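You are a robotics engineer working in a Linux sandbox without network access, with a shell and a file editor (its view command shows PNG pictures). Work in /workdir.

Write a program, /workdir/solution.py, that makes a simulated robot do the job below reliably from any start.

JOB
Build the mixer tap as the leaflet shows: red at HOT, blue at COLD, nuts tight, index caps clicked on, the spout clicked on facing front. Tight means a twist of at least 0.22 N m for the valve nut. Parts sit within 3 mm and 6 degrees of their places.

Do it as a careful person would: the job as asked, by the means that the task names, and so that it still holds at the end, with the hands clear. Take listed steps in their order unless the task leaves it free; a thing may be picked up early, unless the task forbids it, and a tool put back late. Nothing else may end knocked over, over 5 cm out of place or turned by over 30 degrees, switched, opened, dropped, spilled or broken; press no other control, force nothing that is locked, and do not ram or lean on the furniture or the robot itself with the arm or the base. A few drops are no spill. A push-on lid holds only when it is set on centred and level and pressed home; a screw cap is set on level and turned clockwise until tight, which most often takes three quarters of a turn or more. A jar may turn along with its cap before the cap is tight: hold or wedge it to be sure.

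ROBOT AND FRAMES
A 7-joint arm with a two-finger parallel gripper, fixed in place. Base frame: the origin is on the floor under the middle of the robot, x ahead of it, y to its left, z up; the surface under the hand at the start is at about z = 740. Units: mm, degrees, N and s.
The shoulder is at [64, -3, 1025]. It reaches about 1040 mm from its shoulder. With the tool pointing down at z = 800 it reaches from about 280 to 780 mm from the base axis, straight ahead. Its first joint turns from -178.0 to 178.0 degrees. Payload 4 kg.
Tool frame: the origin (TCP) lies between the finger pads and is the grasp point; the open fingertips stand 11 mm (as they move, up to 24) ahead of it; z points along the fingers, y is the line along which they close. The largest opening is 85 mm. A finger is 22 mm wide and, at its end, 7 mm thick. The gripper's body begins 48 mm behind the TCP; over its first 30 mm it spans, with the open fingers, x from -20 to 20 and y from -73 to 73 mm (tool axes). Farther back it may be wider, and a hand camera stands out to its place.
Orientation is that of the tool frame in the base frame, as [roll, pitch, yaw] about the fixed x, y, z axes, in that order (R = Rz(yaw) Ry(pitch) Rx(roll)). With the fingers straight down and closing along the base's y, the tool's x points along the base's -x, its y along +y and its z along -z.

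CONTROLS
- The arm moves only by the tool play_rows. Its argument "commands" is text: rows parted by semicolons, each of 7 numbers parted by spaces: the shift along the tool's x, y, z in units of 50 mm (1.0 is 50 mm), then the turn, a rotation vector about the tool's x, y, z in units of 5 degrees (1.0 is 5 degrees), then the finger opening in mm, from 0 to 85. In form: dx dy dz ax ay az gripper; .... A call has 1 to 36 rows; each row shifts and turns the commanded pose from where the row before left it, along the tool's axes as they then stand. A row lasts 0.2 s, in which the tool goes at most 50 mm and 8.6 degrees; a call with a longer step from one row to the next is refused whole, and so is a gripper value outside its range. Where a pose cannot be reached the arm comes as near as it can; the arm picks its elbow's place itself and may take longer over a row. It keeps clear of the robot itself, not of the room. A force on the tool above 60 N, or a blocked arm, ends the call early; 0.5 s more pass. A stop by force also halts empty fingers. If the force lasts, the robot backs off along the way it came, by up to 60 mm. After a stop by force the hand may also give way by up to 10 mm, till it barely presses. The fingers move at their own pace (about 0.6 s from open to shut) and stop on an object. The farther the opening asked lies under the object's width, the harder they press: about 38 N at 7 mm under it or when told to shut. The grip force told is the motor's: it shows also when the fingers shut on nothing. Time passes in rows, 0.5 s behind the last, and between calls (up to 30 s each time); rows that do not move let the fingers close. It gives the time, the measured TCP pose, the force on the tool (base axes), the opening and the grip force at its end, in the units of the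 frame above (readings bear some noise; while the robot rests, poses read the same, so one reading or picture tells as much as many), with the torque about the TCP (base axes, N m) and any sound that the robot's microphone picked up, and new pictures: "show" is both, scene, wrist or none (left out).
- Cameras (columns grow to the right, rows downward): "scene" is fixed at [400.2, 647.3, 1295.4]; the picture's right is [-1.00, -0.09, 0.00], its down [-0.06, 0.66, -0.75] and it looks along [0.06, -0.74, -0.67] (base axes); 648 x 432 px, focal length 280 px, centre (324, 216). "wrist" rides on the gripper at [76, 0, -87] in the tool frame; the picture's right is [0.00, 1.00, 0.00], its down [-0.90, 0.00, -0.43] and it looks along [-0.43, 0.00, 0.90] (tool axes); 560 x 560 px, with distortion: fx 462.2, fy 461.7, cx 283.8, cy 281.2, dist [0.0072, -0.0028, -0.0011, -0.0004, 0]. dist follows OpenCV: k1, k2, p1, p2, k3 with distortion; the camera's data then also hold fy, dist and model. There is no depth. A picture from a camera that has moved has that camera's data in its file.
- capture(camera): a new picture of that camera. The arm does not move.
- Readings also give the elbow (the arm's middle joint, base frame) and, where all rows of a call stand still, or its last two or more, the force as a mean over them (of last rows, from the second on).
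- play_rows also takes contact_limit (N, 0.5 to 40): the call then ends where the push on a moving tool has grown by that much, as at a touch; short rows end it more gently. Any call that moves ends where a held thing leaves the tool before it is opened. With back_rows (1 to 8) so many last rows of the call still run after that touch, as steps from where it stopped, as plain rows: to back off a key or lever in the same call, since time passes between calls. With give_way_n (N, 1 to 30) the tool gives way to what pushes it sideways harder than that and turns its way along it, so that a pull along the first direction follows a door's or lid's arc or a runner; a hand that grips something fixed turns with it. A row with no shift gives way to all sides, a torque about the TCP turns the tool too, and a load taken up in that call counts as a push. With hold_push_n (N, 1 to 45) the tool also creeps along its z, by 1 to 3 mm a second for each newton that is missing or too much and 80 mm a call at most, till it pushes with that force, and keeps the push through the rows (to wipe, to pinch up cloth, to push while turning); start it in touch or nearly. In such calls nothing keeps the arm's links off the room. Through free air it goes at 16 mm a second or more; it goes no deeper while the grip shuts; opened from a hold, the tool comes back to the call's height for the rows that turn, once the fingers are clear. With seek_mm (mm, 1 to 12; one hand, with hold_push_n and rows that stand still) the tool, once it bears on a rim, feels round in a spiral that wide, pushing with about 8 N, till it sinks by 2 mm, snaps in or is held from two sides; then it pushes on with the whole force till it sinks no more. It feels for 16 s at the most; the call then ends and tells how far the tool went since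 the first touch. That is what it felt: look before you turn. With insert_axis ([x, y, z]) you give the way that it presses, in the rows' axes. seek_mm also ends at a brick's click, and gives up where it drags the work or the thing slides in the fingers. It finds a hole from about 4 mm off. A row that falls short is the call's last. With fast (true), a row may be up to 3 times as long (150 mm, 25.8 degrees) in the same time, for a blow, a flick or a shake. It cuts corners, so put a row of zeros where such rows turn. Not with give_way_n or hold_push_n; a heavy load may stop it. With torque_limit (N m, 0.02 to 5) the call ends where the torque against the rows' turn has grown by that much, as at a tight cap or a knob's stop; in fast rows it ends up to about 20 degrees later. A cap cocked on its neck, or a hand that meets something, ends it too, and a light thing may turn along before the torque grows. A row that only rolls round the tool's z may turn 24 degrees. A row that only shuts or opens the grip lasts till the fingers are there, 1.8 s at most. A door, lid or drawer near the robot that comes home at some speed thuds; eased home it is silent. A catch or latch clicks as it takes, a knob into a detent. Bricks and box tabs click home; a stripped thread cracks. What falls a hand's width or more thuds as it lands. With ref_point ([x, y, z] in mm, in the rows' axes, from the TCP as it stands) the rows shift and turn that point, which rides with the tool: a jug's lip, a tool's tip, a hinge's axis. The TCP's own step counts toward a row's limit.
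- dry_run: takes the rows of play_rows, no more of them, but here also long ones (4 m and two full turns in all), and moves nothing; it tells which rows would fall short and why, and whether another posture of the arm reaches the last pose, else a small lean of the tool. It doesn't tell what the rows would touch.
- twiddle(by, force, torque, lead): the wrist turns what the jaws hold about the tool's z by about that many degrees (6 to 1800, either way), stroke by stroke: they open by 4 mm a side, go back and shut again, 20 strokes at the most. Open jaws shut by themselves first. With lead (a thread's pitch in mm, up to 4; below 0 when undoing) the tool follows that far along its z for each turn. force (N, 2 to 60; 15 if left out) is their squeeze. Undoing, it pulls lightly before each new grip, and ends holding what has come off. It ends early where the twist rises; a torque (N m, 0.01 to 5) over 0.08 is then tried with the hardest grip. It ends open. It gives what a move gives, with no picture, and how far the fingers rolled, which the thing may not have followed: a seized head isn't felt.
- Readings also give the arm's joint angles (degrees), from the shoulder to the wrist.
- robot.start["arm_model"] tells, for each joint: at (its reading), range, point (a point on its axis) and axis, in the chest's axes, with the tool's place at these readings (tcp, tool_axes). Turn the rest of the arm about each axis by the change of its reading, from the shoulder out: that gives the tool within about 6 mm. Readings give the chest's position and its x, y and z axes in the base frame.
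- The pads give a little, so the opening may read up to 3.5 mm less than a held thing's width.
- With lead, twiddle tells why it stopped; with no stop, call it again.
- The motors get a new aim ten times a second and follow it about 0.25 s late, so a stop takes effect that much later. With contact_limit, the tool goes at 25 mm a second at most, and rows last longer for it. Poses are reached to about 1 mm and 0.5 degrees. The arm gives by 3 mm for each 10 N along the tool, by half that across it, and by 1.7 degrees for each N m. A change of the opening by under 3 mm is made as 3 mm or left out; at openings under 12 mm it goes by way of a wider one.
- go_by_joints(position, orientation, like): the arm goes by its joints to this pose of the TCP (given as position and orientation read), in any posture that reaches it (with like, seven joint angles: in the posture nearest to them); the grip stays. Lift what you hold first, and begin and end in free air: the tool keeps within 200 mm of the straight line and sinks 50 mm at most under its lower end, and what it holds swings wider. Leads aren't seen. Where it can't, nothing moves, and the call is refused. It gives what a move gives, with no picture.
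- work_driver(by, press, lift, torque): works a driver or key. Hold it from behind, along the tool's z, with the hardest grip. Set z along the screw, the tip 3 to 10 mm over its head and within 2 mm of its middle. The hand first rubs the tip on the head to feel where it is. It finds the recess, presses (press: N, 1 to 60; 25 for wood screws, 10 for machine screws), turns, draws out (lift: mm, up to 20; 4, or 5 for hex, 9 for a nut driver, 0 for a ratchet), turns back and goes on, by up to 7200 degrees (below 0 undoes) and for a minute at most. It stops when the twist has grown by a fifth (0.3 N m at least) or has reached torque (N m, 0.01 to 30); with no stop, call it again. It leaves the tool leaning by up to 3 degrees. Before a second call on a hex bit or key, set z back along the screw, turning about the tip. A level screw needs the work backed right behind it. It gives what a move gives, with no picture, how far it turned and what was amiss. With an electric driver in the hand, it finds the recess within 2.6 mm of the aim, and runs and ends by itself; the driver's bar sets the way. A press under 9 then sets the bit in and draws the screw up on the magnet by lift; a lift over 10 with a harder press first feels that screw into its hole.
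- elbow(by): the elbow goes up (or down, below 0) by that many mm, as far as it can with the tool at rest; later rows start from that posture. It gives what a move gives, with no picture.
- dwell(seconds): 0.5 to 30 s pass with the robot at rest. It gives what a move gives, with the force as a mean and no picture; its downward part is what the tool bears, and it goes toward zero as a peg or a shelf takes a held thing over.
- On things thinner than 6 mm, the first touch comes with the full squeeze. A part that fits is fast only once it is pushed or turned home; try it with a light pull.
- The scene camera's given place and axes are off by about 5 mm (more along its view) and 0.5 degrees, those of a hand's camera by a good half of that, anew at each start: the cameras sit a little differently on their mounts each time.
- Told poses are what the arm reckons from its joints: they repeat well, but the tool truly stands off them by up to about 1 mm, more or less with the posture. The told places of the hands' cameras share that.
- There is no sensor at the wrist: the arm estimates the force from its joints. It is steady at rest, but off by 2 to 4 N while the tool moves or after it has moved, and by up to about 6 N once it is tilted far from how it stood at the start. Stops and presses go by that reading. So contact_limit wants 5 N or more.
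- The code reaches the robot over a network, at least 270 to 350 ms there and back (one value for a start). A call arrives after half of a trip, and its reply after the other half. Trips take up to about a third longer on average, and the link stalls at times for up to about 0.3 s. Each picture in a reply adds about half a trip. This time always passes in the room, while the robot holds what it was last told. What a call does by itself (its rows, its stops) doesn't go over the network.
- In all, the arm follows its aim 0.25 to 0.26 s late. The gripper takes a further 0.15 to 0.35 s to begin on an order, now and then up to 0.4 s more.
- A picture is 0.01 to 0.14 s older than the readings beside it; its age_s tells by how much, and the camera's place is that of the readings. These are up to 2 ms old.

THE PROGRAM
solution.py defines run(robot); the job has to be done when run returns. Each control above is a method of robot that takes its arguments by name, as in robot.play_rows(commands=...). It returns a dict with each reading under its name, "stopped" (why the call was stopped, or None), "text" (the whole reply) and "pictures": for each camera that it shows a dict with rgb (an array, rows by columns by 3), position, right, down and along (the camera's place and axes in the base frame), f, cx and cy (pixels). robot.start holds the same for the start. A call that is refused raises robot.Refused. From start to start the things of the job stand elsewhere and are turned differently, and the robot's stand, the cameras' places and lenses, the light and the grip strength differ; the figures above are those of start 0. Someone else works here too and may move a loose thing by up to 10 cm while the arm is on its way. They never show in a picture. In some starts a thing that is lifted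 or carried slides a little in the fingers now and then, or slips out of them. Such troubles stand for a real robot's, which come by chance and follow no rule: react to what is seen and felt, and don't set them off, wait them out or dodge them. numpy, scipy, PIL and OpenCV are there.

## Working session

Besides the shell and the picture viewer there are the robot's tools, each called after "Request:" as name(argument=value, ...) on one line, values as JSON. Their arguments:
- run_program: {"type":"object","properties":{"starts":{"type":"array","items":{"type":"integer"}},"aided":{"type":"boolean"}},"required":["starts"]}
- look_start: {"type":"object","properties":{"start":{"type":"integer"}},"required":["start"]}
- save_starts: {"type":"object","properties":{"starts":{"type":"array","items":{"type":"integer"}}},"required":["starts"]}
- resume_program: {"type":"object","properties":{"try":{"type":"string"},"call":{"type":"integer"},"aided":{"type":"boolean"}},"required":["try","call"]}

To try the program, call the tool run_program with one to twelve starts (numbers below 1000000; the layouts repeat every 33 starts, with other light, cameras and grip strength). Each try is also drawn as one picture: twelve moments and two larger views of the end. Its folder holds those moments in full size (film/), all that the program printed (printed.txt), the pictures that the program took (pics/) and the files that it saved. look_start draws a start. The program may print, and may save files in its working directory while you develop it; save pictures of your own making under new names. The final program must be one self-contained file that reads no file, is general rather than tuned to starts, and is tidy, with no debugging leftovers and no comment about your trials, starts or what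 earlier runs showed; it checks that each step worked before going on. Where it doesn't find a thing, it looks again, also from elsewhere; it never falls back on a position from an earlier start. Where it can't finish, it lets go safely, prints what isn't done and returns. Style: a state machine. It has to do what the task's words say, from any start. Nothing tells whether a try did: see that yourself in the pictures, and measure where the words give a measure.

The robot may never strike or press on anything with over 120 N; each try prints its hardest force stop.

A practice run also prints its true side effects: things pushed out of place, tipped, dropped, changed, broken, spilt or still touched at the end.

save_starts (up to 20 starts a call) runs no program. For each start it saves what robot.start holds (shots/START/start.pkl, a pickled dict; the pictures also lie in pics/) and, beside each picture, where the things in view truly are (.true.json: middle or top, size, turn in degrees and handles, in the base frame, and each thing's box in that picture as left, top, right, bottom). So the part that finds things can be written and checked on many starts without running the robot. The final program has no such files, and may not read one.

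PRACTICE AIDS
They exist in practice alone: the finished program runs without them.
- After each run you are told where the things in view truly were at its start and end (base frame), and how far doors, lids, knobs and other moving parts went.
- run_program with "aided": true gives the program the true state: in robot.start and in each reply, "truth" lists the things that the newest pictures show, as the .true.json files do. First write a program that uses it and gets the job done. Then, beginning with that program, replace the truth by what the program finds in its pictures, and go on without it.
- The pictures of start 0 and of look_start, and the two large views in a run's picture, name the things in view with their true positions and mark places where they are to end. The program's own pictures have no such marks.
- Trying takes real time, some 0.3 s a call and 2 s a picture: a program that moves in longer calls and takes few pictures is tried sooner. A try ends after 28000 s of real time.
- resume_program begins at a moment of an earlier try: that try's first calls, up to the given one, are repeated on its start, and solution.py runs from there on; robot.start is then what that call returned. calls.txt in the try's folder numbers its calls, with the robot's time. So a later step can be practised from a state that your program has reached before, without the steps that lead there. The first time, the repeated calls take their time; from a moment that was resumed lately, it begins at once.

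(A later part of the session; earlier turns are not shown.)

```bash
cd /workdir && ls && wc -l src/* dev/* && cat src/10_head.py src/20_parts.py
```

```text
__pycache__
dev
pics
runs
shots
solution.py
src
start0
view
   73 src/10_head.py
  111 src/20_parts.py
  211 src/30_arm.py
  192 src/40_eye.py
  133 src/45_find.py
   75 src/48_world.py
  187 src/50_plan.py
  355 src/60_job.py
    4 dev/build.sh
   34 dev/collect.py
    5 dev/data.py
   55 dev/hooks.py
   67 dev/lib0.py
   58 dev/lib1.py
   19 dev/m1.py
   13 dev/mont.py
    1 dev/pr.sh
   14 dev/sheet.py
   13 dev/shots.py
    3 dev/sum.sh
   25 dev/t_cal.py
   35 dev/t_det.py
   24 dev/t_dim.py
   31 dev/t_find.py
   15 dev/t_hard.py
   20 dev/t_hard2.py
    6 dev/t_hard3.py
   28 dev/t_plan.py
    9 dev/t_sp.py
   42 dev/vis0.py
 1858 total
"""Builds the mixer tap in the leaflet's order.

The hand camera finds the tap's plate, is calibrated on it and then finds every part.
A state machine takes the parts one by one through find, grasp, carry, fit and check.
Units are mm, degrees, N and N m; poses are (position, rotation matrix) in the base frame.
"""
import itertools
from dataclasses import dataclass

import cv2
import numpy as np
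from scipy.optimize import least_squares
from scipy.spatial.transform import Rotation

BENCH = 740.0
UP = np.array([0.0, 0.0, 1.0])


# ---------------------------------------------------------------- geometry

def wrap(angle, period=360.0):
    return (angle + period / 2) % period - period / 2


def turn(vector):
    """Rotation matrix of a rotation vector in degrees."""
    return cv2.Rodrigues(np.radians(np.asarray(vector, float)))[0]


def turn_vector(matrix):
    return Rotation.from_matrix(matrix).as_rotvec(degrees=True)


def about_z(angle):
    return turn([0, 0, angle])


def about_y(angle):
    return turn([0, angle, 0])


def bearing(vector):
    return float(np.degrees(np.arctan2(vector[1], vector[0])))


def unit(vector):
    return vector / np.linalg.norm(vector, axis=-1, keepdims=True)


def at_height(point, z):
    return np.array([point[0], point[1], z], float)


def apart(a, b):
    """Level distance between two points."""
    return float(np.hypot(a[0] - b[0], a[1] - b[1]))


def apart3(a, b):
    """Distance between the positions of two poses."""
    return float(np.linalg.norm(a[0] - b[0]))


def attitude(heading, lean=0.0):
    """Fingers down and the camera towards `heading`; the fingertips lean that way too."""
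    return about_z(heading) @ about_y(-lean) @ np.diag([1.0, -1.0, -1.0])


def line(start, end, step, angle_step=6.0):
    """Poses from one pose (left out) straight to another, in steps no longer than given."""
    shift, spin = end[0] - start[0], turn_vector(start[1].T @ end[1])
    n = int(np.ceil(max(np.linalg.norm(shift) / step, np.linalg.norm(spin) / angle_step, 1)))
    return [(start[0] + shift * k / n, start[1] @ turn(spin * k / n)) for k in range(1, n + 1)]


# ---------------------------------------------------------------- the tap and its parts

@dataclass(frozen=True)
class Kind:
    """A kind of part. Heights count from its foot, those of its place on the tap from the bench."""
    name: str
    shape: tuple    # (radius, top) of the upright cylinders that enclose it
    rims: tuple     # (height, radius) of the level circles that show from above
    width: float    # gap of the fingers on it
    tips: float     # height of the fingertips on it
    entry: float    # height of its foot where it would stick if it were off centre
    seat: float     # height of its foot where it comes to rest
    straddle: float  # gap at which the fingertips land on its top once it is fitted
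    colour: str = ""

    @property
    def height(self):
        return max(top for _, top in self.shape)

    @property
    def clicks(self):
        return self.name.endswith(("cap", "spout"))

    def level_rims(self, foot=0.0):
        return [(0, 0, foot + height, radius) for height, radius in self.rims]


RED_VALVE, BLUE_VALVE = (Kind(f"{colour} valve", ((11.2, 20), (5, 62)), ((20, 11), (61.5, 4.4)),
                              10, 28, 74, 54, 0, colour) for colour in ("red", "blue"))
NUT = Kind("valve nut", ((20.6, 16),), ((16, 20.5), (16, 5.2)), 40.3, 3, 103, 68, 18)
SHROUD = Kind("valve shroud", ((25.2, 26),), ((26, 24.9), (26, 5.5)), 49, 8, 92, 60, 18)
HANDLE = Kind("cross handle", ((29, 21),), ((21, 11.4), (21, 5.3)), 33, 5, 116, 86, 16)
RED_CAP, BLUE_CAP = (Kind(f"{colour} index cap", ((9.5, 14),), ((13, 8.5),), 18.9, 3, 116, 107.3, 0, colour)
                     for colour in ("red", "blue"))
RING = Kind("bearing ring", ((17.6, 9),), ((9, 17.6), (8.5, 10.8)), 34.6, 2, 110, 68, 26)
COLLAR = Kind("spout collar", ((22, 14),), ((14, 21.8), (14, 11)), 43.8, 3, 110, 68, 28)
SPOUT = Kind("spout", ((14.5, 33), (10, 100)), ((33, 14.5),), 19.6, 70, 110, 82, 0)

STEPS = [(RED_VALVE, "hot"), (BLUE_VALVE, "cold"), (NUT, "hot"), (NUT, "cold"),
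         (SHROUD, "hot"), (SHROUD, "cold"), (HANDLE, "hot"), (HANDLE, "cold"),
         (RED_CAP, "hot"), (BLUE_CAP, "cold"), (RING, "middle"), (COLLAR, "middle"), (SPOUT, "middle")]
SMALL_KINDS = [RED_VALVE, BLUE_VALVE, NUT, SHROUD, HANDLE, RED_CAP, BLUE_CAP, RING, COLLAR]

# The body in the frame of its plate: x to the back, y to the left. Rims are (x, y, height, radius).
SOCKET_Y = 90.0
SOCKET_RIMS = [(0, 0, 74, 16), (0, 0, 74, 12.5), (0, 0, 60, 25)]
SPIGOT_RIMS = [(0, 0, 110, 8.5), (0, 0, 68, 22)]
PLATE_SCREWS = [(x, y, 13, 4) for x in (-42, 42) for y in (-138, 138)]
BODY_RIMS = ([(0, y, h, r) for y in (-SOCKET_Y, SOCKET_Y) for _, _, h, r in SOCKET_RIMS]
             + SPIGOT_RIMS + PLATE_SCREWS)
LABEL = (-43.0, 11.0)      # x and height of the HOT and COLD labels
NUT_PITCH, NUT_TRAVEL, NUT_TORQUE = 1.5, 5.0, 0.35

# The spout's stand, from the spout's own axis, with y towards the outlet.
STAND_HEIGHT, ARCH = 12.0, 60.0
STAND_RIMS = SPOUT.level_rims(STAND_HEIGHT) + [(0, y, 13, 3.7) for y in (40, 80)]

LEAFLET_WIDTH, LEAFLET_HEIGHT, LEAFLET_SLOPE = 420.0, 265.0, 0.45


def column(x, y, radius, top, foot=0.0):
    """Obstacles are upright blocks with round corners: x, y, radius, foot, top, half sides and yaw."""
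    return x, y, radius, foot, top, 0, 0, 0


def slab(xs, ys, top):
    return np.mean(xs), np.mean(ys), 0, 0, top, np.ptp(xs) / 2, np.ptp(ys) / 2, 0


def part_blocks(kind):
    """A part as blocks about its own foot; the spout's arch runs along y."""
    blocks = [column(0, 0, radius, top) for radius, top in kind.shape]
    if kind is SPOUT:
        for angle in np.radians(np.arange(10, 181, 10)):
            height = 100 + ARCH * np.sin(angle)
            blocks.append(column(0, ARCH - ARCH * np.cos(angle), 10.5, height + 10, height - 10))
        blocks.append(column(0, 2 * ARCH, 13, 100, 70))
    return blocks


BODY_BLOCKS = ([slab((-55, 55), (-150, 150), 12), slab((-13, 13), (-70, 70), 55)]
               + [column(0, y, r, top) for y in (-SOCKET_Y, SOCKET_Y) for r, top in ((25, 60), (16.5, 74))]
               + [column(0, 0, 22, 68), column(0, 0, 10.5, 110)])
STAND_BLOCKS = [slab((-25, 25), (-25, 145), 12), column(0, 0, 10, 40), column(0, 2 * ARCH, 13, 84)]
LEAFLET_BLOCKS = [slab((LEAFLET_SLOPE * (top - 20) - 6, 190), (-8 - LEAFLET_WIDTH / 2, LEAFLET_WIDTH / 2 + 8), top)
                  for top in np.arange(25, LEAFLET_HEIGHT + 1, 20)]


@dataclass(eq=False)
class Thing:
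    """Where something stands: the middle of its foot and its turn about the upright."""
    place: np.ndarray
    yaw: float = 0.0
    kind: Kind = None
    score: float = 0.0

    def point(self, offset):
        return self.place + np.asarray(offset, float) @ about_z(self.yaw).T

    def local(self, point):
        return (point - self.place) @ about_z(self.yaw)

    def blocks(self, blocks):
        """Blocks in the thing's own frame, carried over to the base frame."""
        blocks = np.array(blocks, float)
        blocks[:, :2] = self.point(blocks[:, :3] * [1, 1, 0])[:, :2]
        blocks[:, 3:5] += self.place[2]
        blocks[:, 7] += self.yaw
        return blocks
```

View /workdir/view/s.png

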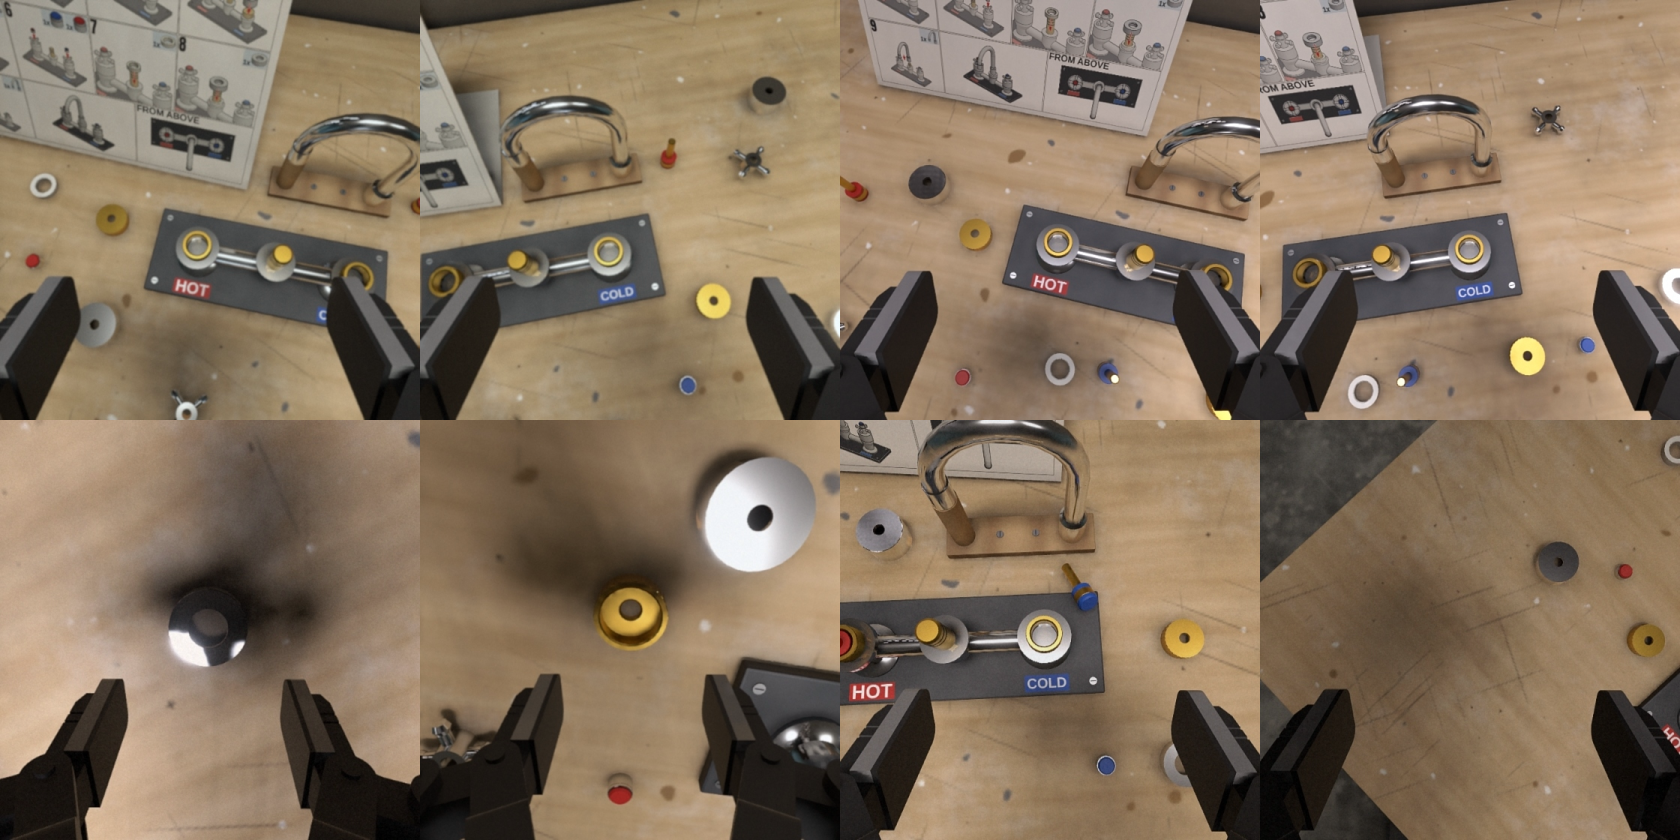

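```bash
cd /workdir && cat src/30_arm.py src/40_eye.py
```

```text
# ---------------------------------------------------------------- the arm and the hand

CAMERA_AT = np.array([76.0, 0.0, -87.0])
CAMERA_LEAN = 25.4
PAD_WIDTH = 22.0


def fingertip(gap):
    """How far the fingertips stand ahead of the TCP; they swing on an arc as they open."""
    return 24.4 - 57 + np.sqrt(57 ** 2 - (max(gap - 10, 0) / 2) ** 2)


def hand_spheres(gap):
    """The fingers, gripper, camera and wrist as spheres (x, y, z, radius) in the tool frame."""
    half, tip = gap / 2, fingertip(gap)
    chain = np.array([[half + 3.5, tip - 3.5, 3.5], [half + 6.5, tip - 11, 6.5], [half + 7, tip - 34, 7],
                      [half + 18, tip - 48, 11], [max(54, half + 19), -71, 12], [25, -90, 14]])
    links = np.vstack([np.linspace(a, b, 3, endpoint=False) for a, b in zip(chain, chain[1:])])
    spheres = [(edge * (12 - r if z > tip - 20 else 7.5), side * y, z, r)
               for y, z, r in links for side in (-1, 1) for edge in (-1, 1)]
    spheres += [(0, y, -68, 21) for y in (-20, 0, 20)]
    spheres += [(0, 0, z, 39.5) for z in range(-118, -240, -18)] + [(0, 0, z, 48) for z in (-265, -290, -315)]
    spheres += [(80, 0, -97, 19), (52, 0, -110, 11), (-40, 0, -93, 17), (-40, 0, -107, 17)]
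    spheres += [(56, y, -147, 17) for y in (-31, -10, 10, 31)]
    return np.array(spheres, float)


class Kinematics:
    """The arm as a shoulder, an elbow and a wrist: enough to judge reach and to choose postures."""

    def __init__(self, start):
        model = start["arm_model"]
        axes, origin = np.array(start["chest axes"]), np.array(start["chest position"])
        points = np.array(model["point"] + [model["tcp"]]) @ axes + origin
        self.shoulder = at_height(points[0], points[1][2])
        self.upper, self.fore, self.hand = (np.linalg.norm(points[b] - points[a])
                                            for a, b in ((1, 3), (3, 5), (5, 7)))
        self.limits = np.array(model["range"]) + np.outer([8, 8, 8, 12, 8, 6, 22], [1, -1])

    def azimuth(self, point):
        return bearing(np.asarray(point)[:2] - self.shoulder[:2])

    def joints(self, pose):
        """Joint angles with the elbow up, or None where the pose is not comfortably reached."""
        wrist = pose[0] - self.hand * pose[1][:, 2] - self.shoulder
        span = np.linalg.norm(wrist)
        bend = (span ** 2 - self.upper ** 2 - self.fore ** 2) / (2 * self.upper * self.fore)
        if abs(bend) >= 1:
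            return None
        q4 = np.arccos(bend)
        q2 = np.arccos(wrist[2] / span) - np.arctan2(self.fore * np.sin(q4), self.upper + self.fore * bend)
        q1, q2, q4 = bearing(wrist), np.degrees(q2), np.degrees(q4)
        m = (about_z(q1) @ about_y(q2 + q4)).T @ pose[1] @ about_z(180)
        q5 = -wrap(bearing(m[:, 2]), 180)
        m = about_z(q5) @ m
        q6 = np.degrees(np.arctan2(m[0, 2], m[2, 2]))
        q7 = -bearing((about_y(-q6) @ m)[:, 0])
        q = np.array([q1, q2, 0.0, q4, q5, q6, q7])
        return q if np.all((q > self.limits[:, 0]) & (q < self.limits[:, 1])) else None

    def pose(self, q):
        upper = about_z(q[0]) @ about_y(q[1])
        fore = upper @ about_z(-q[2]) @ about_y(q[3])
        tool = fore @ about_z(-q[4]) @ about_y(q[5]) @ about_z(180 - q[6])
        return self.shoulder + self.upper * upper[:, 2] + self.fore * fore[:, 2] + self.hand * tool[:, 2], tool

    def swing(self, start, q0, end, q1):
        """The poses passed when the joints go evenly from one posture to another."""
        off0, off1 = start[0] - self.pose(q0)[0], end[0] - self.pose(q1)[0]
        n = int(max(np.abs(q1 - q0).max() / 6, np.linalg.norm(end[0] - start[0]) / 12, 2))
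        poses = []
        for t in np.linspace(0, 1, n + 1):
            position, rotation = self.pose(q0 + t * (q1 - q0))
            poses.append((position + (1 - t) * off0 + t * off1, rotation))
        return poses

    def eased(self, pose):
        """The pose, leaning outwards or inwards as far as the reach demands; None if that does not help."""
        axis = about_z(self.azimuth(pose[0])) @ [0, -1 if apart(pose[0], self.shoulder) > 450 else 1, 0]
        for lean in range(0, 31, 2):
            candidate = pose[0], turn(lean * axis) @ pose[1]
            if self.joints(candidate) is not None:
                return candidate
        return None


def clearance(poses, spheres, blocks):
    """Least gap, up to 40 mm, between spheres that ride on the tool and upright blocks."""
    centres = np.concatenate([spheres[:, :3] @ r.T + p for p, r in poses])
    radii = np.tile(spheres[:, 3], len(poses))
    low = centres[:, 2] - radii < blocks[:, 4].max() + 40
    centres, radii = centres[low], radii[low]
    if not len(centres):
        return 40.0
    margin = blocks[:, 2:3] + np.hypot(blocks[:, 5:6], blocks[:, 6:7]) + 90
    near = np.all((blocks[:, :2] > centres[:, :2].min(0) - margin)
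                  & (blocks[:, :2] < centres[:, :2].max(0) + margin), axis=1)
    x, y, radius, foot, top, half_x, half_y, yaw = blocks[near].T
    offset = (centres[:, 0:1] - x + 1j * (centres[:, 1:2] - y)) * np.exp(-1j * np.radians(yaw))
    level = np.hypot(np.maximum(np.abs(offset.real) - half_x, 0), np.maximum(np.abs(offset.imag) - half_y, 0))
    upright = np.maximum(centres[:, 2:3] - top, foot - centres[:, 2:3])
    gaps = np.hypot(np.maximum(level - radius, 0), np.maximum(upright, 0)) - radii[:, None]
    return float(gaps.min(initial=40.0))


class Dropped(Exception):
    """The held part has left the fingers."""


class Trouble(Exception):
    """A step did not go as planned; the message says how."""


class Hand:
    """Moves the robot. Rows are relative, so it keeps track of the commanded pose."""

    def __init__(self, robot):
        self.robot = robot
        self.reading = robot.start
        self.aim = self.pose
        self.opening = 85.0
        self.snapped = False

    @property
    def pose(self):
        rotation = Rotation.from_euler("xyz", self.reading["orientation"], degrees=True)
        return np.array(self.reading["position"], float), rotation.as_matrix()

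    @property
    def joints(self):
        return np.array(self.reading["joint angles"], float)

    @property
    def gap(self):
        return self.reading["finger_gap"]

    @property
    def force(self):
        return np.array(self.reading.get("mean force", self.reading["ft_force"]), float)

    def take(self, reply):
        """Notes a reply and returns why the call stopped, if it did."""
        self.reading = reply
        self.snapped |= any(word in reply["text"].partition("heard")[2] for word in ("snap", "click"))
        stopped = reply["stopped"]
        if stopped:
            self.aim = self.pose
            if "left the tool" in stopped:
                raise Dropped("it slipped out of the fingers")
        return stopped

    def play(self, poses, **options):
        """Goes through the poses, one a row. Returns why it stopped early, or None."""
        for first in range(0, len(poses), 36):
            path, rows = [self.aim] + poses[first:first + 36], []
            for (p, r), (position, rotation) in zip(path, path[1:]):
                row = [*(r.T @ (position - p) / 50), *(turn_vector(r.T @ rotation) / 5), self.opening]
                rows.append(" ".join(f"{value:.5f}" for value in row))
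            reply = self.robot.play_rows(commands=";".join(rows), **options)
            self.aim = path[-1]
            stopped = self.take(reply)
            if stopped and "on the row's line" in stopped:
                self.aim = min((pose for a, b in zip(path, path[1:]) for pose in line(a, b, 0.2)),
                               key=lambda pose: np.linalg.norm(pose[0] - self.pose[0]))
            if stopped:
                return stopped
        return None

    def move(self, pose, step=20.0, rest=1, **options):
        return self.play(line(self.aim, pose, step) + [pose] * rest, **options)

    def shift(self, offset, step=20.0, rest=1, **options):
        return self.move((self.aim[0] + offset, self.aim[1]), step, rest, **options)

    def grip(self, opening):
        self.opening = float(np.clip(opening, 0, 85))
        self.play([self.aim] * 2)

    def trim(self):
        """After a move through free air: makes up for any drift of the commanded pose."""
        if apart3(self.aim, self.pose) > 1.6:
            goal, self.aim = self.aim, self.pose
            self.move(goal, 6)

    def unload(self):
        """Takes the push off what the hand rests on."""
        self.shift((self.pose[0] - self.aim[0]) * UP, 4)

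    def seek(self):
        """Feels round on a rim till the held part sinks."""
        down = -self.aim[1].T @ UP
        self.play([self.aim] * 2, hold_push_n=10, seek_mm=5, insert_axis=down.tolist())
        self.aim = self.pose

    def swing(self, poses, joints):
        """Goes by the joints along these poses; in halves where they bow out too far for one call."""
        points = np.array([position for position, _ in poses])
        chord = np.linspace(points[0], points[-1], len(points))
        if len(poses) > 4 and (np.linalg.norm(points - chord, axis=1).max() > 140
                               or points[:, 2].min() < chord[:, 2].min() - 35):
            half = len(poses) // 2
            middle = self.joints + (joints - self.joints) * half / (len(poses) - 1)
            return self.swing(poses[:half + 1], middle) or self.swing(poses[half:], joints)
        angles = Rotation.from_matrix(poses[-1][1]).as_euler("xyz", degrees=True)
        try:
            reply = self.robot.go_by_joints(position=points[-1].tolist(), orientation=angles.tolist(),
                                            like=joints.tolist())
        except self.robot.Refused:
            return self.play([pose for a, b in zip(poses, poses[1:]) for pose in line(a, b, 30)] + poses[-1:])
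        self.aim = poses[-1]
        return self.take(reply)


# ---------------------------------------------------------------- pictures

EDGE_FLOOR = 0.035      # a change of log brightness per mm below which an edge counts for little


class View:
    """A picture of the hand camera, with the lens's distortion taken out and the fingers masked."""

    def __init__(self, picture, pose, gap, mount):
        self.lens = np.array([[picture["f"], 0, picture["cx"]],
                              [0, picture.get("fy", picture["f"]), picture["cy"]], [0, 0, 1]])
        rgb = np.asarray(picture["rgb"], np.float32)
        self.size = rgb.shape[1::-1]
        maps = cv2.initUndistortRectifyMap(self.lens, np.array(picture.get("dist", [0.0] * 5), float),
                                           None, self.lens, self.size, cv2.CV_32FC1)
        rgb = cv2.remap(rgb, *maps, cv2.INTER_CUBIC, borderMode=cv2.BORDER_REPLICATE)
        self.light = np.log(cv2.GaussianBlur(np.maximum(rgb, 0), (0, 0), 0.7) + 20)
        u, _, v = np.linalg.svd(np.array([picture[k] for k in ("right", "down", "along")], float))
        self.told = np.array(picture["position"], float), u @ v
        self.remount(mount)
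        self.clear = np.zeros(rgb.shape[:2], np.uint8)
        self.clear[3:-3, 3:-3] = 1
        spheres = hand_spheres(gap)
        for side in (-1, 1):
            finger = spheres[(side * spheres[:, 1] > 0) & (spheres[:, 2] > -52)]
            corners = finger[:, None, :3] + finger[:, None, 3:] * np.vstack([np.eye(3), -np.eye(3)])
            self.hide(corners.reshape(-1, 3) @ pose[1].T + pose[0], 27)

    def remount(self, mount):
        """Corrects the told camera pose by a shift and a turn in the camera's own axes."""
        self.position = self.told[0] + mount[:3] @ self.told[1]
        self.axes = turn(mount[3:]) @ self.told[1]

    def project(self, points):
        local = (points - self.position) @ (self.lens @ self.axes).T
        return local[..., :2] / np.maximum(local[..., 2:], 1.0)

    def sample(self, image, pixels):
        """The image's values at the pixels; zero outside the picture."""
        flat = pixels.reshape(-1, 2).astype(np.float32)
        padded = np.resize(flat, (-(-len(flat) // 1024), 1024, 2))
        values = cv2.remap(image, padded, None, cv2.INTER_LINEAR)
        return values.reshape(-1, *image.shape[2:])[:len(flat)].reshape(pixels.shape[:-1] + image.shape[2:])

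    def hide(self, points, margin=7):
        """Masks the outline of a convex body."""
        hull = cv2.convexHull(np.clip(self.project(points), -3000, 3000).round().astype(np.int32))
        cv2.fillConvexPoly(self.clear, hull, 0)
        cv2.polylines(self.clear, [hull], True, 0, margin)

    def middle(self):
        """The point of the bench in the middle of the picture."""
        return self.position + self.axes[2] * (BENCH - self.position[2]) / self.axes[2, 2]

    def level(self, image, centre, half):
        """The image on the level plane through `centre`: a square of 1 mm cells, x along its rows."""
        corner = centre - [half, half, 0] - self.position
        to_picture = self.lens @ self.axes @ np.column_stack([[1, 0, 0], [0, 1, 0], corner])
        return cv2.warpPerspective(image, to_picture, (2 * half + 1,) * 2,
                                   flags=cv2.INTER_LINEAR | cv2.WARP_INVERSE_MAP)


class Patch:
    """A square of the bench in one view. It scores where level circles lie, whatever their contrast."""

    def __init__(self, view, centre, half):
        self.view, self.centre, self.half = view, at_height(centre, BENCH), int(half)
        pixels_per_mm = view.lens[0, 0] / np.linalg.norm(self.centre - view.position)
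        self.light = cv2.GaussianBlur(view.light, (0, 0), max(0.3, 0.45 * (pixels_per_mm - 1)))
        self.levels = {}

    def at(self, offset):
        """Edge directions (as doubled angles, weighted up to 1) and colours on a shifted level."""
        key = tuple(np.round(offset, 1))
        if key not in self.levels:
            light = self.view.level(self.light, self.centre + offset, self.half)
            clear = self.view.level(self.view.clear, self.centre + offset, self.half)
            clear = cv2.erode(clear, np.ones((3, 3), np.uint8))
            dx, dy = (cv2.Sobel(light, cv2.CV_32F, *order, scale=1 / 8) for order in ((1, 0), (0, 1)))
            xx, yy, xy = (cv2.transform(a * b, np.ones((1, 3))) for a, b in ((dx, dx), (dy, dy), (dx, dy)))
            strongest = cv2.dilate(xx + yy, np.ones((5, 5), np.uint8))
            weight = clear / (np.sqrt((xx + yy) * strongest) + EDGE_FLOOR ** 2)
            self.levels[key] = (xx - yy) * weight, 2 * xy * weight, light, clear
        return self.levels[key]

    @staticmethod
    def ring(inner, outer):
        """Weights that sum to 1 over a ring, and the angle of each cell."""
        n = int(outer + 2)
        y, x = np.mgrid[-n:n + 1, -n:n + 1]
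        weight = np.clip(np.minimum(np.hypot(x, y) - inner, outer - np.hypot(x, y)) + 1, 0, 1)
        return weight / weight.sum(), np.arctan2(y, x)

    @staticmethod
    def match(image, kernel):
        return cv2.filter2D(image.astype(np.float32), -1, kernel, borderType=cv2.BORDER_CONSTANT)

    def rim(self, offset, radius):
        cosine, sine = self.at(offset)[:2]
        weight, angle = self.ring(radius, radius)
        return self.match(cosine, weight * np.cos(2 * angle)) + self.match(sine, weight * np.sin(2 * angle))

    def rims(self, rims, yaw=0.0):
        """Mean score of rims (x, y, height, radius) of a thing that is turned by yaw."""
        scores = [self.rim(about_z(yaw) @ rim[:3], rim[3]) for rim in np.array(rims, float)]
        return np.mean([(score + cv2.dilate(score, np.ones((3, 3), np.uint8))) / 2 for score in scores], axis=0)

    def tint(self, colour, height, inner, outer):
        """The share of a ring that has this colour."""
        light, clear = self.at([0, 0, height])[2:]
        return self.match(tinted(light, colour) * clear, self.ring(inner, outer)[0])

    def spokes(self, height, inner, outer):
        """How strongly four spokes show; a complex score whose phase is four times their direction."""
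        cosine, sine = self.at([0, 0, height])[:2]
        weight, angle = self.ring(inner, outer)
        total = 0
        for part, wave in ((1, np.cos(4 * angle)), (1j, np.sin(4 * angle))):
            total = total - part * (self.match(cosine, weight * wave * np.cos(2 * angle))
                                    + self.match(sine, weight * wave * np.sin(2 * angle)))
        return total

    def peaks(self, score, least):
        """(score, cell, place on the bench) of the local maxima, best first."""
        rows, columns = np.nonzero((score >= least) & (score == cv2.dilate(score, np.ones((15, 15), np.uint8))))
        found = [(float(score[r, c]), (r, c), self.centre + [c - self.half, r - self.half, 0])
                 for r, c in zip(rows, columns)]
        return sorted(found, key=lambda peak: -peak[0])


def tinted(light, colour):
    """How surely each pixel is red or blue, from 0 to 1."""
    red, green, blue = np.moveaxis(light, -1, 0)
    excess = red - 2 * green + blue - 0.15 if colour == "red" else blue - red - 0.1
    if colour == "red":
        excess = np.minimum(excess, red - green - 0.15)
    return np.clip(excess / 0.15, 0, 1)


def rim_points(rims):
    """Points round rims (x, y, height, radius), and the outward direction at each."""
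    points, outward = [], []
    for x, y, height, radius in rims:
        angles = np.linspace(0, 2 * np.pi, int(np.clip(4 * radius, 24, 64)), endpoint=False)
        outward.append(np.column_stack([np.cos(angles), np.sin(angles), 0 * angles]))
        points.append([x, y, height] + radius * outward[-1])
    return np.vstack(points), np.vstack(outward)


def find_edges(view, points, outward, reach):
    """The strongest edge within `reach` mm across a rim at each point: its pixel, normal and weight."""
    pixels = view.project(points)
    tangent = view.project(points + np.cross(UP, outward)) - pixels
    normal = unit(tangent[:, ::-1] * [1, -1])
    scale = view.lens[0, 0] / np.linalg.norm(points.mean(0) - view.position)
    steps = np.arange(-1, 1.01, 1 / 12) * (max(reach * scale, 1.5) + 0.5)
    across = pixels[:, None] + steps[:, None] * normal[:, None]

    def slope(direction):
        ahead, behind = (view.sample(view.light, across + k * direction[:, None]) for k in (0.7, -0.7))
        return np.sum((ahead - behind) ** 2, axis=-1)

    strength = np.sqrt(np.maximum(slope(normal) - slope(unit(tangent)), 0))
    best = np.clip(strength.argmax(1), 1, len(steps) - 2)
    before, peak, after = (strength[np.arange(len(best)), best + k] for k in (-1, 0, 1))
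    shift = steps[best] + (steps[1] - steps[0]) * np.clip(
        (before - after) / np.minimum(2 * (before - 2 * peak + after), -1e-6), -1, 1)
    seen = view.sample(view.clear, across).min(1) * (peak >= np.maximum(before, after))
    return pixels + shift[:, None] * normal, normal, seen * np.clip(peak / 0.15, 0, 1) ** 2


def adjust(views, model, guess, spread, reaches=(3.0, 1.5, 1.0, 0.7)):
    """Fits parameters so that a model's rims lie on the edges in the views.

    model(parameters, view) gives the rims' points and outward directions; `spread` says how far
    each parameter may be off its guess. Returns them and the share of the points that found an edge.
    """
    guess, spread = np.array(guess, float), np.array(spread, float)
    best = guess
    for reach in reaches:
        edges = [find_edges(view, *model(best, view), reach) for view in views]

        def misses(parameters):
            return [np.sum((view.project(model(parameters, view)[0]) - pixels) * normal, axis=1)
                    for view, (pixels, normal, _) in zip(views, edges)]

        weights = np.concatenate([weight for _, _, weight in edges])
        best = least_squares(lambda x: np.r_[np.concatenate(misses(x)) * weights, 0.3 * (x - guess) / spread],
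                             best, loss="cauchy", f_scale=0.4 + 0.3 * reach, x_scale=spread, max_nfev=8).x
    return best, float(np.mean(weights * (np.abs(np.concatenate(misses(best))) < 1.2)))
```

```bash
cd /workdir && cat src/45_find.py src/48_world.py src/50_plan.py
```

```text
# ---------------------------------------------------------------- finding things in pictures

SURE = 0.42     # least score of a sighting


def part_scores(patch, kind, foot=0.0):
    """How well each cell of a patch shows a part of this kind standing upright: 0 to 1."""
    cues = [patch.rims([rim]) for rim in kind.level_rims(foot)]
    top = foot + kind.rims[0][0]
    if kind is HANDLE:
        cues = [(cues[0] + cues[1]) / 2, np.minimum(6 * np.abs(patch.spokes(foot + 15, 14, 24)), 1)]
    elif kind in (RED_VALVE, BLUE_VALVE):
        cues.append(np.minimum(1.4 * patch.tint(kind.colour, top, 6.5, 9.5), 1))
    elif kind.colour:
        cues.append(patch.tint(kind.colour, top, 0, 6) ** 3 * (1 - 4 * patch.tint(kind.colour, top, 11.5, 13)))
    else:
        cues = [cues[0] * (0.6 + 0.4 * cues[1])]
    return np.prod(np.maximum(cues, 0), axis=0) ** (1 / len(cues))


def strongest(things):
    """Of things that claim the same spot, only the best seen is kept."""
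    kept = []
    for thing in sorted(things, key=lambda t: -t.score):
        if all(apart(thing.place, k.place) > 0.75 * (thing.kind.shape[0][0] + k.kind.shape[0][0]) for k in kept):
            kept.append(thing)
    return kept


def find_parts(view, half):
    """The small parts that stand on the bench in a view, each to about a millimetre."""
    patch = Patch(view, view.middle(), half)
    found = strongest([Thing(place, 0.0, kind, score) for kind in SMALL_KINDS
                       for score, _, place in patch.peaks(part_scores(patch, kind), SURE)])
    for part in found:
        if part.kind is HANDLE:
            part.yaw = handle_yaw(view, part.place)
    return found


def handle_yaw(view, foot):
    spokes = Patch(view, foot, 30).spokes(foot[2] - BENCH + 15, 14, 24)
    return float(np.degrees(np.angle(spokes[30, 30])) / 4)


def locate(view, thing, rims, spread=(3, 3, 0.01)):
    """The thing's place, refined on its rims, and the share of them that shows there."""
    points, outward = rim_points(rims)
    points, outward = thing.point(points), outward @ about_z(thing.yaw).T
    shift, share = adjust([view], lambda x, _: (points + x, outward), np.zeros(3), spread)
    return thing.place + shift, share


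def find_tap(view):
    """The tap's plate and the side (+1 left, -1 right) of its HOT socket, or None."""
    patch = Patch(view, view.middle(), 340)
    sockets = [place for _, _, place in patch.peaks(patch.rims(SOCKET_RIMS), 0.3)[:8]]
    for first, second in itertools.combinations(sockets, 2):
        if abs(apart(first, second) - 2 * SOCKET_Y) > 6:
            continue
        middle, across = (first + second) / 2, bearing(first - second) + 90
        tap = Thing(middle, wrap(across - bearing(middle), 180) + bearing(middle))
        for hot in (1, -1):
            shares = []
            for colour, side in (("red", hot), ("blue", -hot)):
                label = tap.point([(LABEL[0] + x, side * SOCKET_Y + y, LABEL[1])
                                   for x in range(-8, 9, 2) for y in range(-18, 19, 2)])
                shares.append(tinted(view.sample(view.light, view.project(label)), colour).mean())
            if np.mean(shares) > 0.17:
                return tap, hot
    return None


def find_stand(views, tap):
    """The spout on its stand behind the tap, or None. Its y axis points to the outlet."""
    found = []
    for view in views:
        patch = Patch(view, tap.point([150, 0, 0]), 260)
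        for yaw in (tap.yaw, tap.yaw + 180):
            found += [Thing(place, yaw, SPOUT, score)
                      for score, _, place in patch.peaks(patch.rims(STAND_RIMS, yaw), SURE)
                      if tap.local(place)[0] > 70]
    return max(found, key=lambda thing: thing.score, default=None)


def find_leaflet(views, tap):
    """The middle of the leaflet's lower edge and the way it leans, or None. Paper is greyer than wood."""
    front = tap.point([(x, y, 0) for x in range(-200, -70, 10) for y in range(-200, 201, 10)])
    maps = []
    for view in views:
        warmth = cv2.blur(view.light[..., 0] - view.light[..., 2], (5, 5))
        maps.append((warmth, view.project(front)))
    wood = np.median(np.concatenate([view.sample(warmth, pixels)[view.sample(view.clear, pixels) > 0]
                                     for view, (warmth, pixels) in zip(views, maps)]))
    paper = [np.clip((wood - 0.14 - warmth) / 0.06, -1, 1) * view.clear for view, (warmth, _) in zip(views, maps)]
    half = LEAFLET_WIDTH / 2
    outline = ([((LEAFLET_SLOPE * 15, y, 15), (-15, y, 0)) for y in np.linspace(15 - half, half - 15, 12)]
               + [((LEAFLET_SLOPE * z, side * (half - 12), z), (LEAFLET_SLOPE * z, side * (half + 12), z))
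                  for side in (-1, 1) for z in (15, 40, 65, 90)])
    inside, outside = np.array(outline, float).transpose(1, 0, 2)

    def best_fit(xs, ys, yaws):
        places = tap.point([(x, y, 0) for x in xs for y in ys])
        fits = []
        for yaw in yaws:
            within, without = (places[:, None] + points @ about_z(yaw).T for points in (inside, outside))
            score = sum((view.sample(image, view.project(within)) - view.sample(image, view.project(without)))
                        .mean(1) for view, image in zip(views, paper))
            near = score >= score.max() - 0.03
            fits.append(Thing(places[near].mean(0), yaw, score=score.max()))
        return max(fits, key=lambda thing: thing.score)

    rough = best_fit(np.arange(0, 420, 14), np.arange(-600, 601, 14), tap.yaw + np.arange(-30, 31, 4))
    x, y, _ = tap.local(rough.place)
    steps = np.arange(-21, 22, 3)
    leaflet = best_fit(x + steps, y + steps, rough.yaw + np.arange(-4, 4.1, 1))
    return leaflet if leaflet.score > 1 else None


def calibrate(views, tap):
    """Fits the camera's mount and the tap's place together. Returns the mount, the tap and the fit's share."""
    points, outward = rim_points(BODY_RIMS)

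    def model(x, view):
        view.remount(x[4:])
        rotation = about_z(x[3])
        return points @ rotation.T + x[:3], outward @ rotation.T

    x, share = adjust(views, model, [*tap.place, tap.yaw] + [0] * 6, [3, 3, 1, 1, 3, 3, 3, 0.3, 0.3, 0.3],
                      (7, 6, 5, 4, 3, 2, 1.5, 1, 0.7))
    return x[4:], Thing(x[:3], x[3]), share


# ---------------------------------------------------------------- what is known of the bench

class World:
    """The tap, the spout's stand, the leaflet, the loose parts and the parts already fitted."""

    def __init__(self):
        self.tap = self.stand = self.leaflet = None
        self.hot_side = 1
        self.loose = []
        self.fitted = []

    def station(self, name, height=0.0):
        side = {"hot": self.hot_side, "middle": 0, "cold": -self.hot_side}[name]
        return self.tap.point([0, side * SOCKET_Y, height])

    def seated(self, kind, name):
        """A part as it is to end on the tap. The spout's outlet then points to the front."""
        return Thing(self.station(name, kind.seat), self.tap.yaw + 90, kind)

    def blocks(self, without=None):
        """Everything that stands on the bench, as blocks in the base frame."""
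        fixed = ((self.tap, BODY_BLOCKS), (self.stand, STAND_BLOCKS), (self.leaflet, LEAFLET_BLOCKS))
        groups = [thing.blocks(blocks) for thing, blocks in fixed if thing]
        groups += [part.blocks(part_blocks(part.kind)) for part in self.loose + self.fitted if part is not without]
        return np.vstack(groups + [[column(0, 0, 1500, BENCH - 100)]])

    def top(self, name):
        """How high a station reaches with what is fitted on it."""
        return max(top for x, y, _, _, top, *_ in self.blocks() if apart((x, y), self.station(name)) < 2) - BENCH

    def around(self, part):
        """The blocks but for a part and what it sits on, which the fingers are made to pass closely."""
        blocks = self.blocks(without=part)
        under = (np.hypot(*(blocks[:, :2] - part.place[:2]).T) < 2) | (
            (blocks[:, 4] < part.place[2]) & (blocks[:, 2] == 0))
        return blocks[~under]

    def open_bench(self, place):
        """Whether a loose part can stand here: not on the plate, the stand or the leaflet."""
        taken = ((self.tap, (-60, -155), (60, 155)), (self.stand, (-30, -30), (30, 150)),
                 (self.leaflet, (0, -LEAFLET_WIDTH / 2), (400, LEAFLET_WIDTH / 2)))
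        return not any(thing and np.all((thing.local(place)[:2] > low) & (thing.local(place)[:2] < high))
                       for thing, low, high in taken)

    def sightings(self, view, half=340):
        """The loose parts in a view. The tap and the leaflet's drawings are masked first."""
        for name in ("hot", "middle", "cold"):
            view.hide(self.station(name) + rim_points([(0, 0, 13, 26), (0, 0, 90, 26), (0, 0, 120, 12)])[0])
        if self.leaflet:
            view.hide(self.leaflet.point([(LEAFLET_SLOPE * z + 10, side * (LEAFLET_WIDTH / 2 - 10), z)
                                          for z in (0, min(LEAFLET_HEIGHT, 0.6 * (view.position[2] - BENCH)))
                                          for side in (-1, 1)]))
        return [part for part in find_parts(view, half) if self.open_bench(part.place)]

    def take_stock(self, views):
        """Replaces the small loose parts by those in these views."""
        seen = [part for view in views for part in self.sightings(view)]
        support = [sum(other.score for other in seen if other.kind is part.kind and apart(other.place, part.place) < 6)
                   for part in seen]
        for part, total in zip(seen, support):
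            part.score += 0.2 * (total - part.score)
        self.loose = strongest(seen) + [part for part in self.loose if part.kind is SPOUT]

    def update(self, view, half):
        """Adds what a view shows; a part that it should show and does not is doubted, then forgotten."""
        seen = self.sightings(view, half)
        for part in self.loose:
            outline = part.point(rim_points(part.kind.level_rims())[0])
            if (part.kind is not SPOUT and apart(part.place, view.middle()) < 0.6 * half
                    and view.sample(view.clear, view.project(outline)).all()):
                part.score = 0.4 * min(part.score, 1)
        self.loose = [part for part in strongest(self.loose + seen) if part.score > 0.17]
        return [part for part in seen if part in self.loose]


# ---------------------------------------------------------------- choosing poses and paths

LOOK_BACK = 75.0        # the hand looks at a part from this far behind the grasp
LEANS = (0, 2, 5, -5, 8, -10, 12, -15, 16, 20, 25, 30, 35, 40, 45, 50)
LEAST_ROOM = 3.0
STRAIGHT = [np.zeros(3)]
SIDEWAYS = [about_z(angle) @ [length, 0, 0] for length in (20, 45) for angle in range(0, 360, 45)]


@dataclass
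class Hold:
    """How a part sits in the hand: the hand's lean, and the part's foot in the tool frame."""
    kind: Kind
    lean: float
    foot: np.ndarray

    @classmethod
    def planned(cls, kind, lean):
        """The lowest corner of the fingertips stays at the kind's height, whatever the lean."""
        up = attitude(0, lean).T @ UP
        if kind is SPOUT:
            return cls(kind, lean, -kind.tips * up)
        back = 0 if kind is HANDLE else np.clip(lean / 3, -6, 6)
        on_axis = np.array([-back, 0, fingertip(kind.width)])
        return cls(kind, lean, on_axis - (kind.tips + (PAD_WIDTH / 2 - abs(back)) * abs(up[0])) * up)

    def pose(self, foot, heading):
        """The hand's pose that has the part standing upright on this foot."""
        rotation = attitude(heading, self.lean)
        return foot - rotation @ self.foot, rotation

    def spheres(self):
        """The part as spheres in the tool frame."""
        balls = [(x, y, z, radius) for x, y, radius, foot, top, *_ in part_blocks(self.kind)
                 for z in np.linspace(foot + min(radius, 12), max(top - radius, foot + 12), 4)]
        balls = np.array(balls, float)
        return np.column_stack([self.foot + balls[:, :3] @ attitude(0, self.lean), balls[:, 3]])


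@dataclass
class Access:
    """A way to a part: the hold, the hand's heading, and how far beside the part the hand comes down."""
    cost: float
    hold: Hold
    heading: float
    slide: np.ndarray


def backed(pose, distance):
    return pose[0] - distance * pose[1][:, 2], pose[1]


def lifted(pose, distance):
    return pose[0] + distance * UP, pose[1]


def crowding(room):
    """The cost of passing something this closely."""
    return 300 / np.clip(room, 0.5, 25)


def open_for(kind):
    return max(kind.width + 14, 30)


class Planner:
    """Chooses poses that the arm reaches and paths that keep clear of what stands on the bench."""

    def __init__(self, arm, world):
        self.arm, self.world = arm, world

    def reaches(self, *poses):
        return all(self.arm.joints(pose) is not None for pose in poses)

    def view(self, target, distance, slant=0.0, heading=None):
        """A pose whose camera looks at the target, `slant` degrees from straight down or more."""
        heading = self.arm.azimuth(target) if heading is None else heading
        for angle in np.arange(slant, 45, 3):
            rotation = attitude(heading, CAMERA_LEAN + angle)
            pose = target - distance * attitude(heading, angle)[:, 2] - rotation @ CAMERA_AT, rotation
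            if self.reaches(pose):
                return pose
        return None

    def headings(self, thing):
        """The headings from which a part can be gripped: a handle between its arms, the spout across its arch."""
        if thing.kind is SPOUT:
            return [thing.yaw]
        if thing.kind is HANDLE:
            return thing.yaw + np.arange(45, 360, 90)
        return self.arm.azimuth(thing.place) + np.arange(-130, 131, 6.5)

    def gate(self, pose, slide):
        """Where the hand comes down before it slides to a pose."""
        return self.arm.eased((pose[0] + slide + 6 * UP, pose[1])) if slide.any() else pose

    def ends(self, access, place):
        """The poses on a way in: where the hand looks from, its gate, and where it grips."""
        pose = access.hold.pose(place, access.heading)
        gate = self.gate(pose, access.slide) or pose
        return self.arm.eased(backed(gate, LOOK_BACK)), gate, pose

    def access(self, hold, thing, slides=STRAIGHT, shun=()):
        """The best way for the open hand to a part and up again, or None. It shuns the given headings."""
        spheres, blocks = hand_spheres(open_for(hold.kind)), self.world.around(thing)
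        arch = thing.blocks(part_blocks(SPOUT)[3:]) if thing.kind is SPOUT else None
        best = None
        for heading in self.headings(thing):
            pose = hold.pose(thing.place, heading)
            most = clearance([pose], spheres, blocks) if self.reaches(pose) else -np.inf
            aside = abs(wrap(heading - self.arm.azimuth(thing.place)))
            for slide in slides if most >= LEAST_ROOM else ():
                cost = 0.6 * abs(hold.lean) + 0.03 * aside + 0.3 * np.linalg.norm(slide)
                cost += sum(40 for other in shun if abs(wrap(heading - other)) < 50)
                if best and best.cost < cost + crowding(most):
                    continue
                gate = self.gate(pose, slide)
                look, high = (gate and self.arm.eased(move(gate, LOOK_BACK)) for move in (backed, lifted))
                if not (look and high):
                    continue
                room = clearance(line(gate, pose, 10) + line(gate, look, 12) + line(gate, high, 12), spheres, blocks)
                if arch is not None:
                    room = min(room, clearance(line(look, pose, 10), spheres, arch))
                sight = np.linspace(look[0] + look[1] @ CAMERA_AT, thing.place + hold.kind.height * UP, 12)[:-3]
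                hidden = clearance([(np.zeros(3), np.eye(3))], np.column_stack([sight, np.full(9, 10)]), blocks) < 0
                cost += crowding(room) + 30 * hidden
                if room >= LEAST_ROOM and (not best or cost < best.cost):
                    best = Access(cost, hold, heading, slide)
        return best

    def placing(self, hold, station):
        """The best way to set a held part on its place, or None."""
        return self.access(hold, self.world.seated(hold.kind, station))

    def grasp(self, part, station):
        """The best grasp from which the part can also be fitted, or None.

        Where something overhangs the part, the hand comes down beside it and slides in.
        """
        best = None
        for slides in (STRAIGHT, SIDEWAYS):
            for lean in LEANS:
                if best and best.cost < 0.6 * abs(lean) + 17 + 20 * (slides is SIDEWAYS):
                    break
                taking = self.access(Hold.planned(part.kind, lean), part, slides)
                if taking and (not best or taking.cost < best.cost) and self.placing(taking.hold, station):
                    best = taking
        return best

    def route(self, start, joints, goal, spheres, straight=False):
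        """The lowest clear way: straight up to one pose, across to another, straight down.

        The way across is that of the joints, or a straight one. Its poses are returned.
        """
        blocks = self.world.blocks()
        lofty = np.vstack([blocks, column(0, 0, 1500, BENCH + RED_VALVE.height)])
        least = min(3, clearance([start, goal], spheres, blocks) - 1)
        for height in np.r_[0, BENCH + np.arange(100, 421, 15)]:
            up, down = (pose if pose[0][2] >= height else self.arm.eased(lifted(pose, height - pose[0][2]))
                        for pose in (start, goal))
            if up is None or down is None:
                continue
            if straight:
                across = [up] + line(up, down, 6, 2.5)
            else:
                across = self.arm.swing(up, joints if up is start else self.arm.joints(up),
                                        down, self.arm.joints(down))
            if (clearance(across, spheres, lofty) >= 14
                    and clearance(line(start, up, 12) + line(down, goal, 12), spheres, blocks) >= least):
                return across
        raise Trouble("there is no clear way for the hand")

    def nut_stroke(self, foot):
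        """The heading at which a clockwise stroke on a nut begins, and the stroke's length."""
        hold, spheres = Hold.planned(NUT, 0), hand_spheres(NUT.width + 12)
        blocks = self.world.around(Thing(foot, 0, NUT))
        offsets = np.arange(135, -136, -15)
        poses = [hold.pose(foot, self.arm.azimuth(foot) + offset) for offset in offsets]
        free = [self.reaches(pose, lifted(pose, 60)) and clearance([pose], spheres, blocks) > 6 for pose in poses]
        runs = [(n, -abs(offsets[i] + offsets[i + n]), i) for n in range(3, 13) for i in range(len(offsets) - n)
                if all(free[i:i + n + 1])]
        if not runs:
            raise Trouble("there is no room to turn the nut")
        n, _, first = max(runs)
        return self.arm.azimuth(foot) + offsets[first], 15 * n
```

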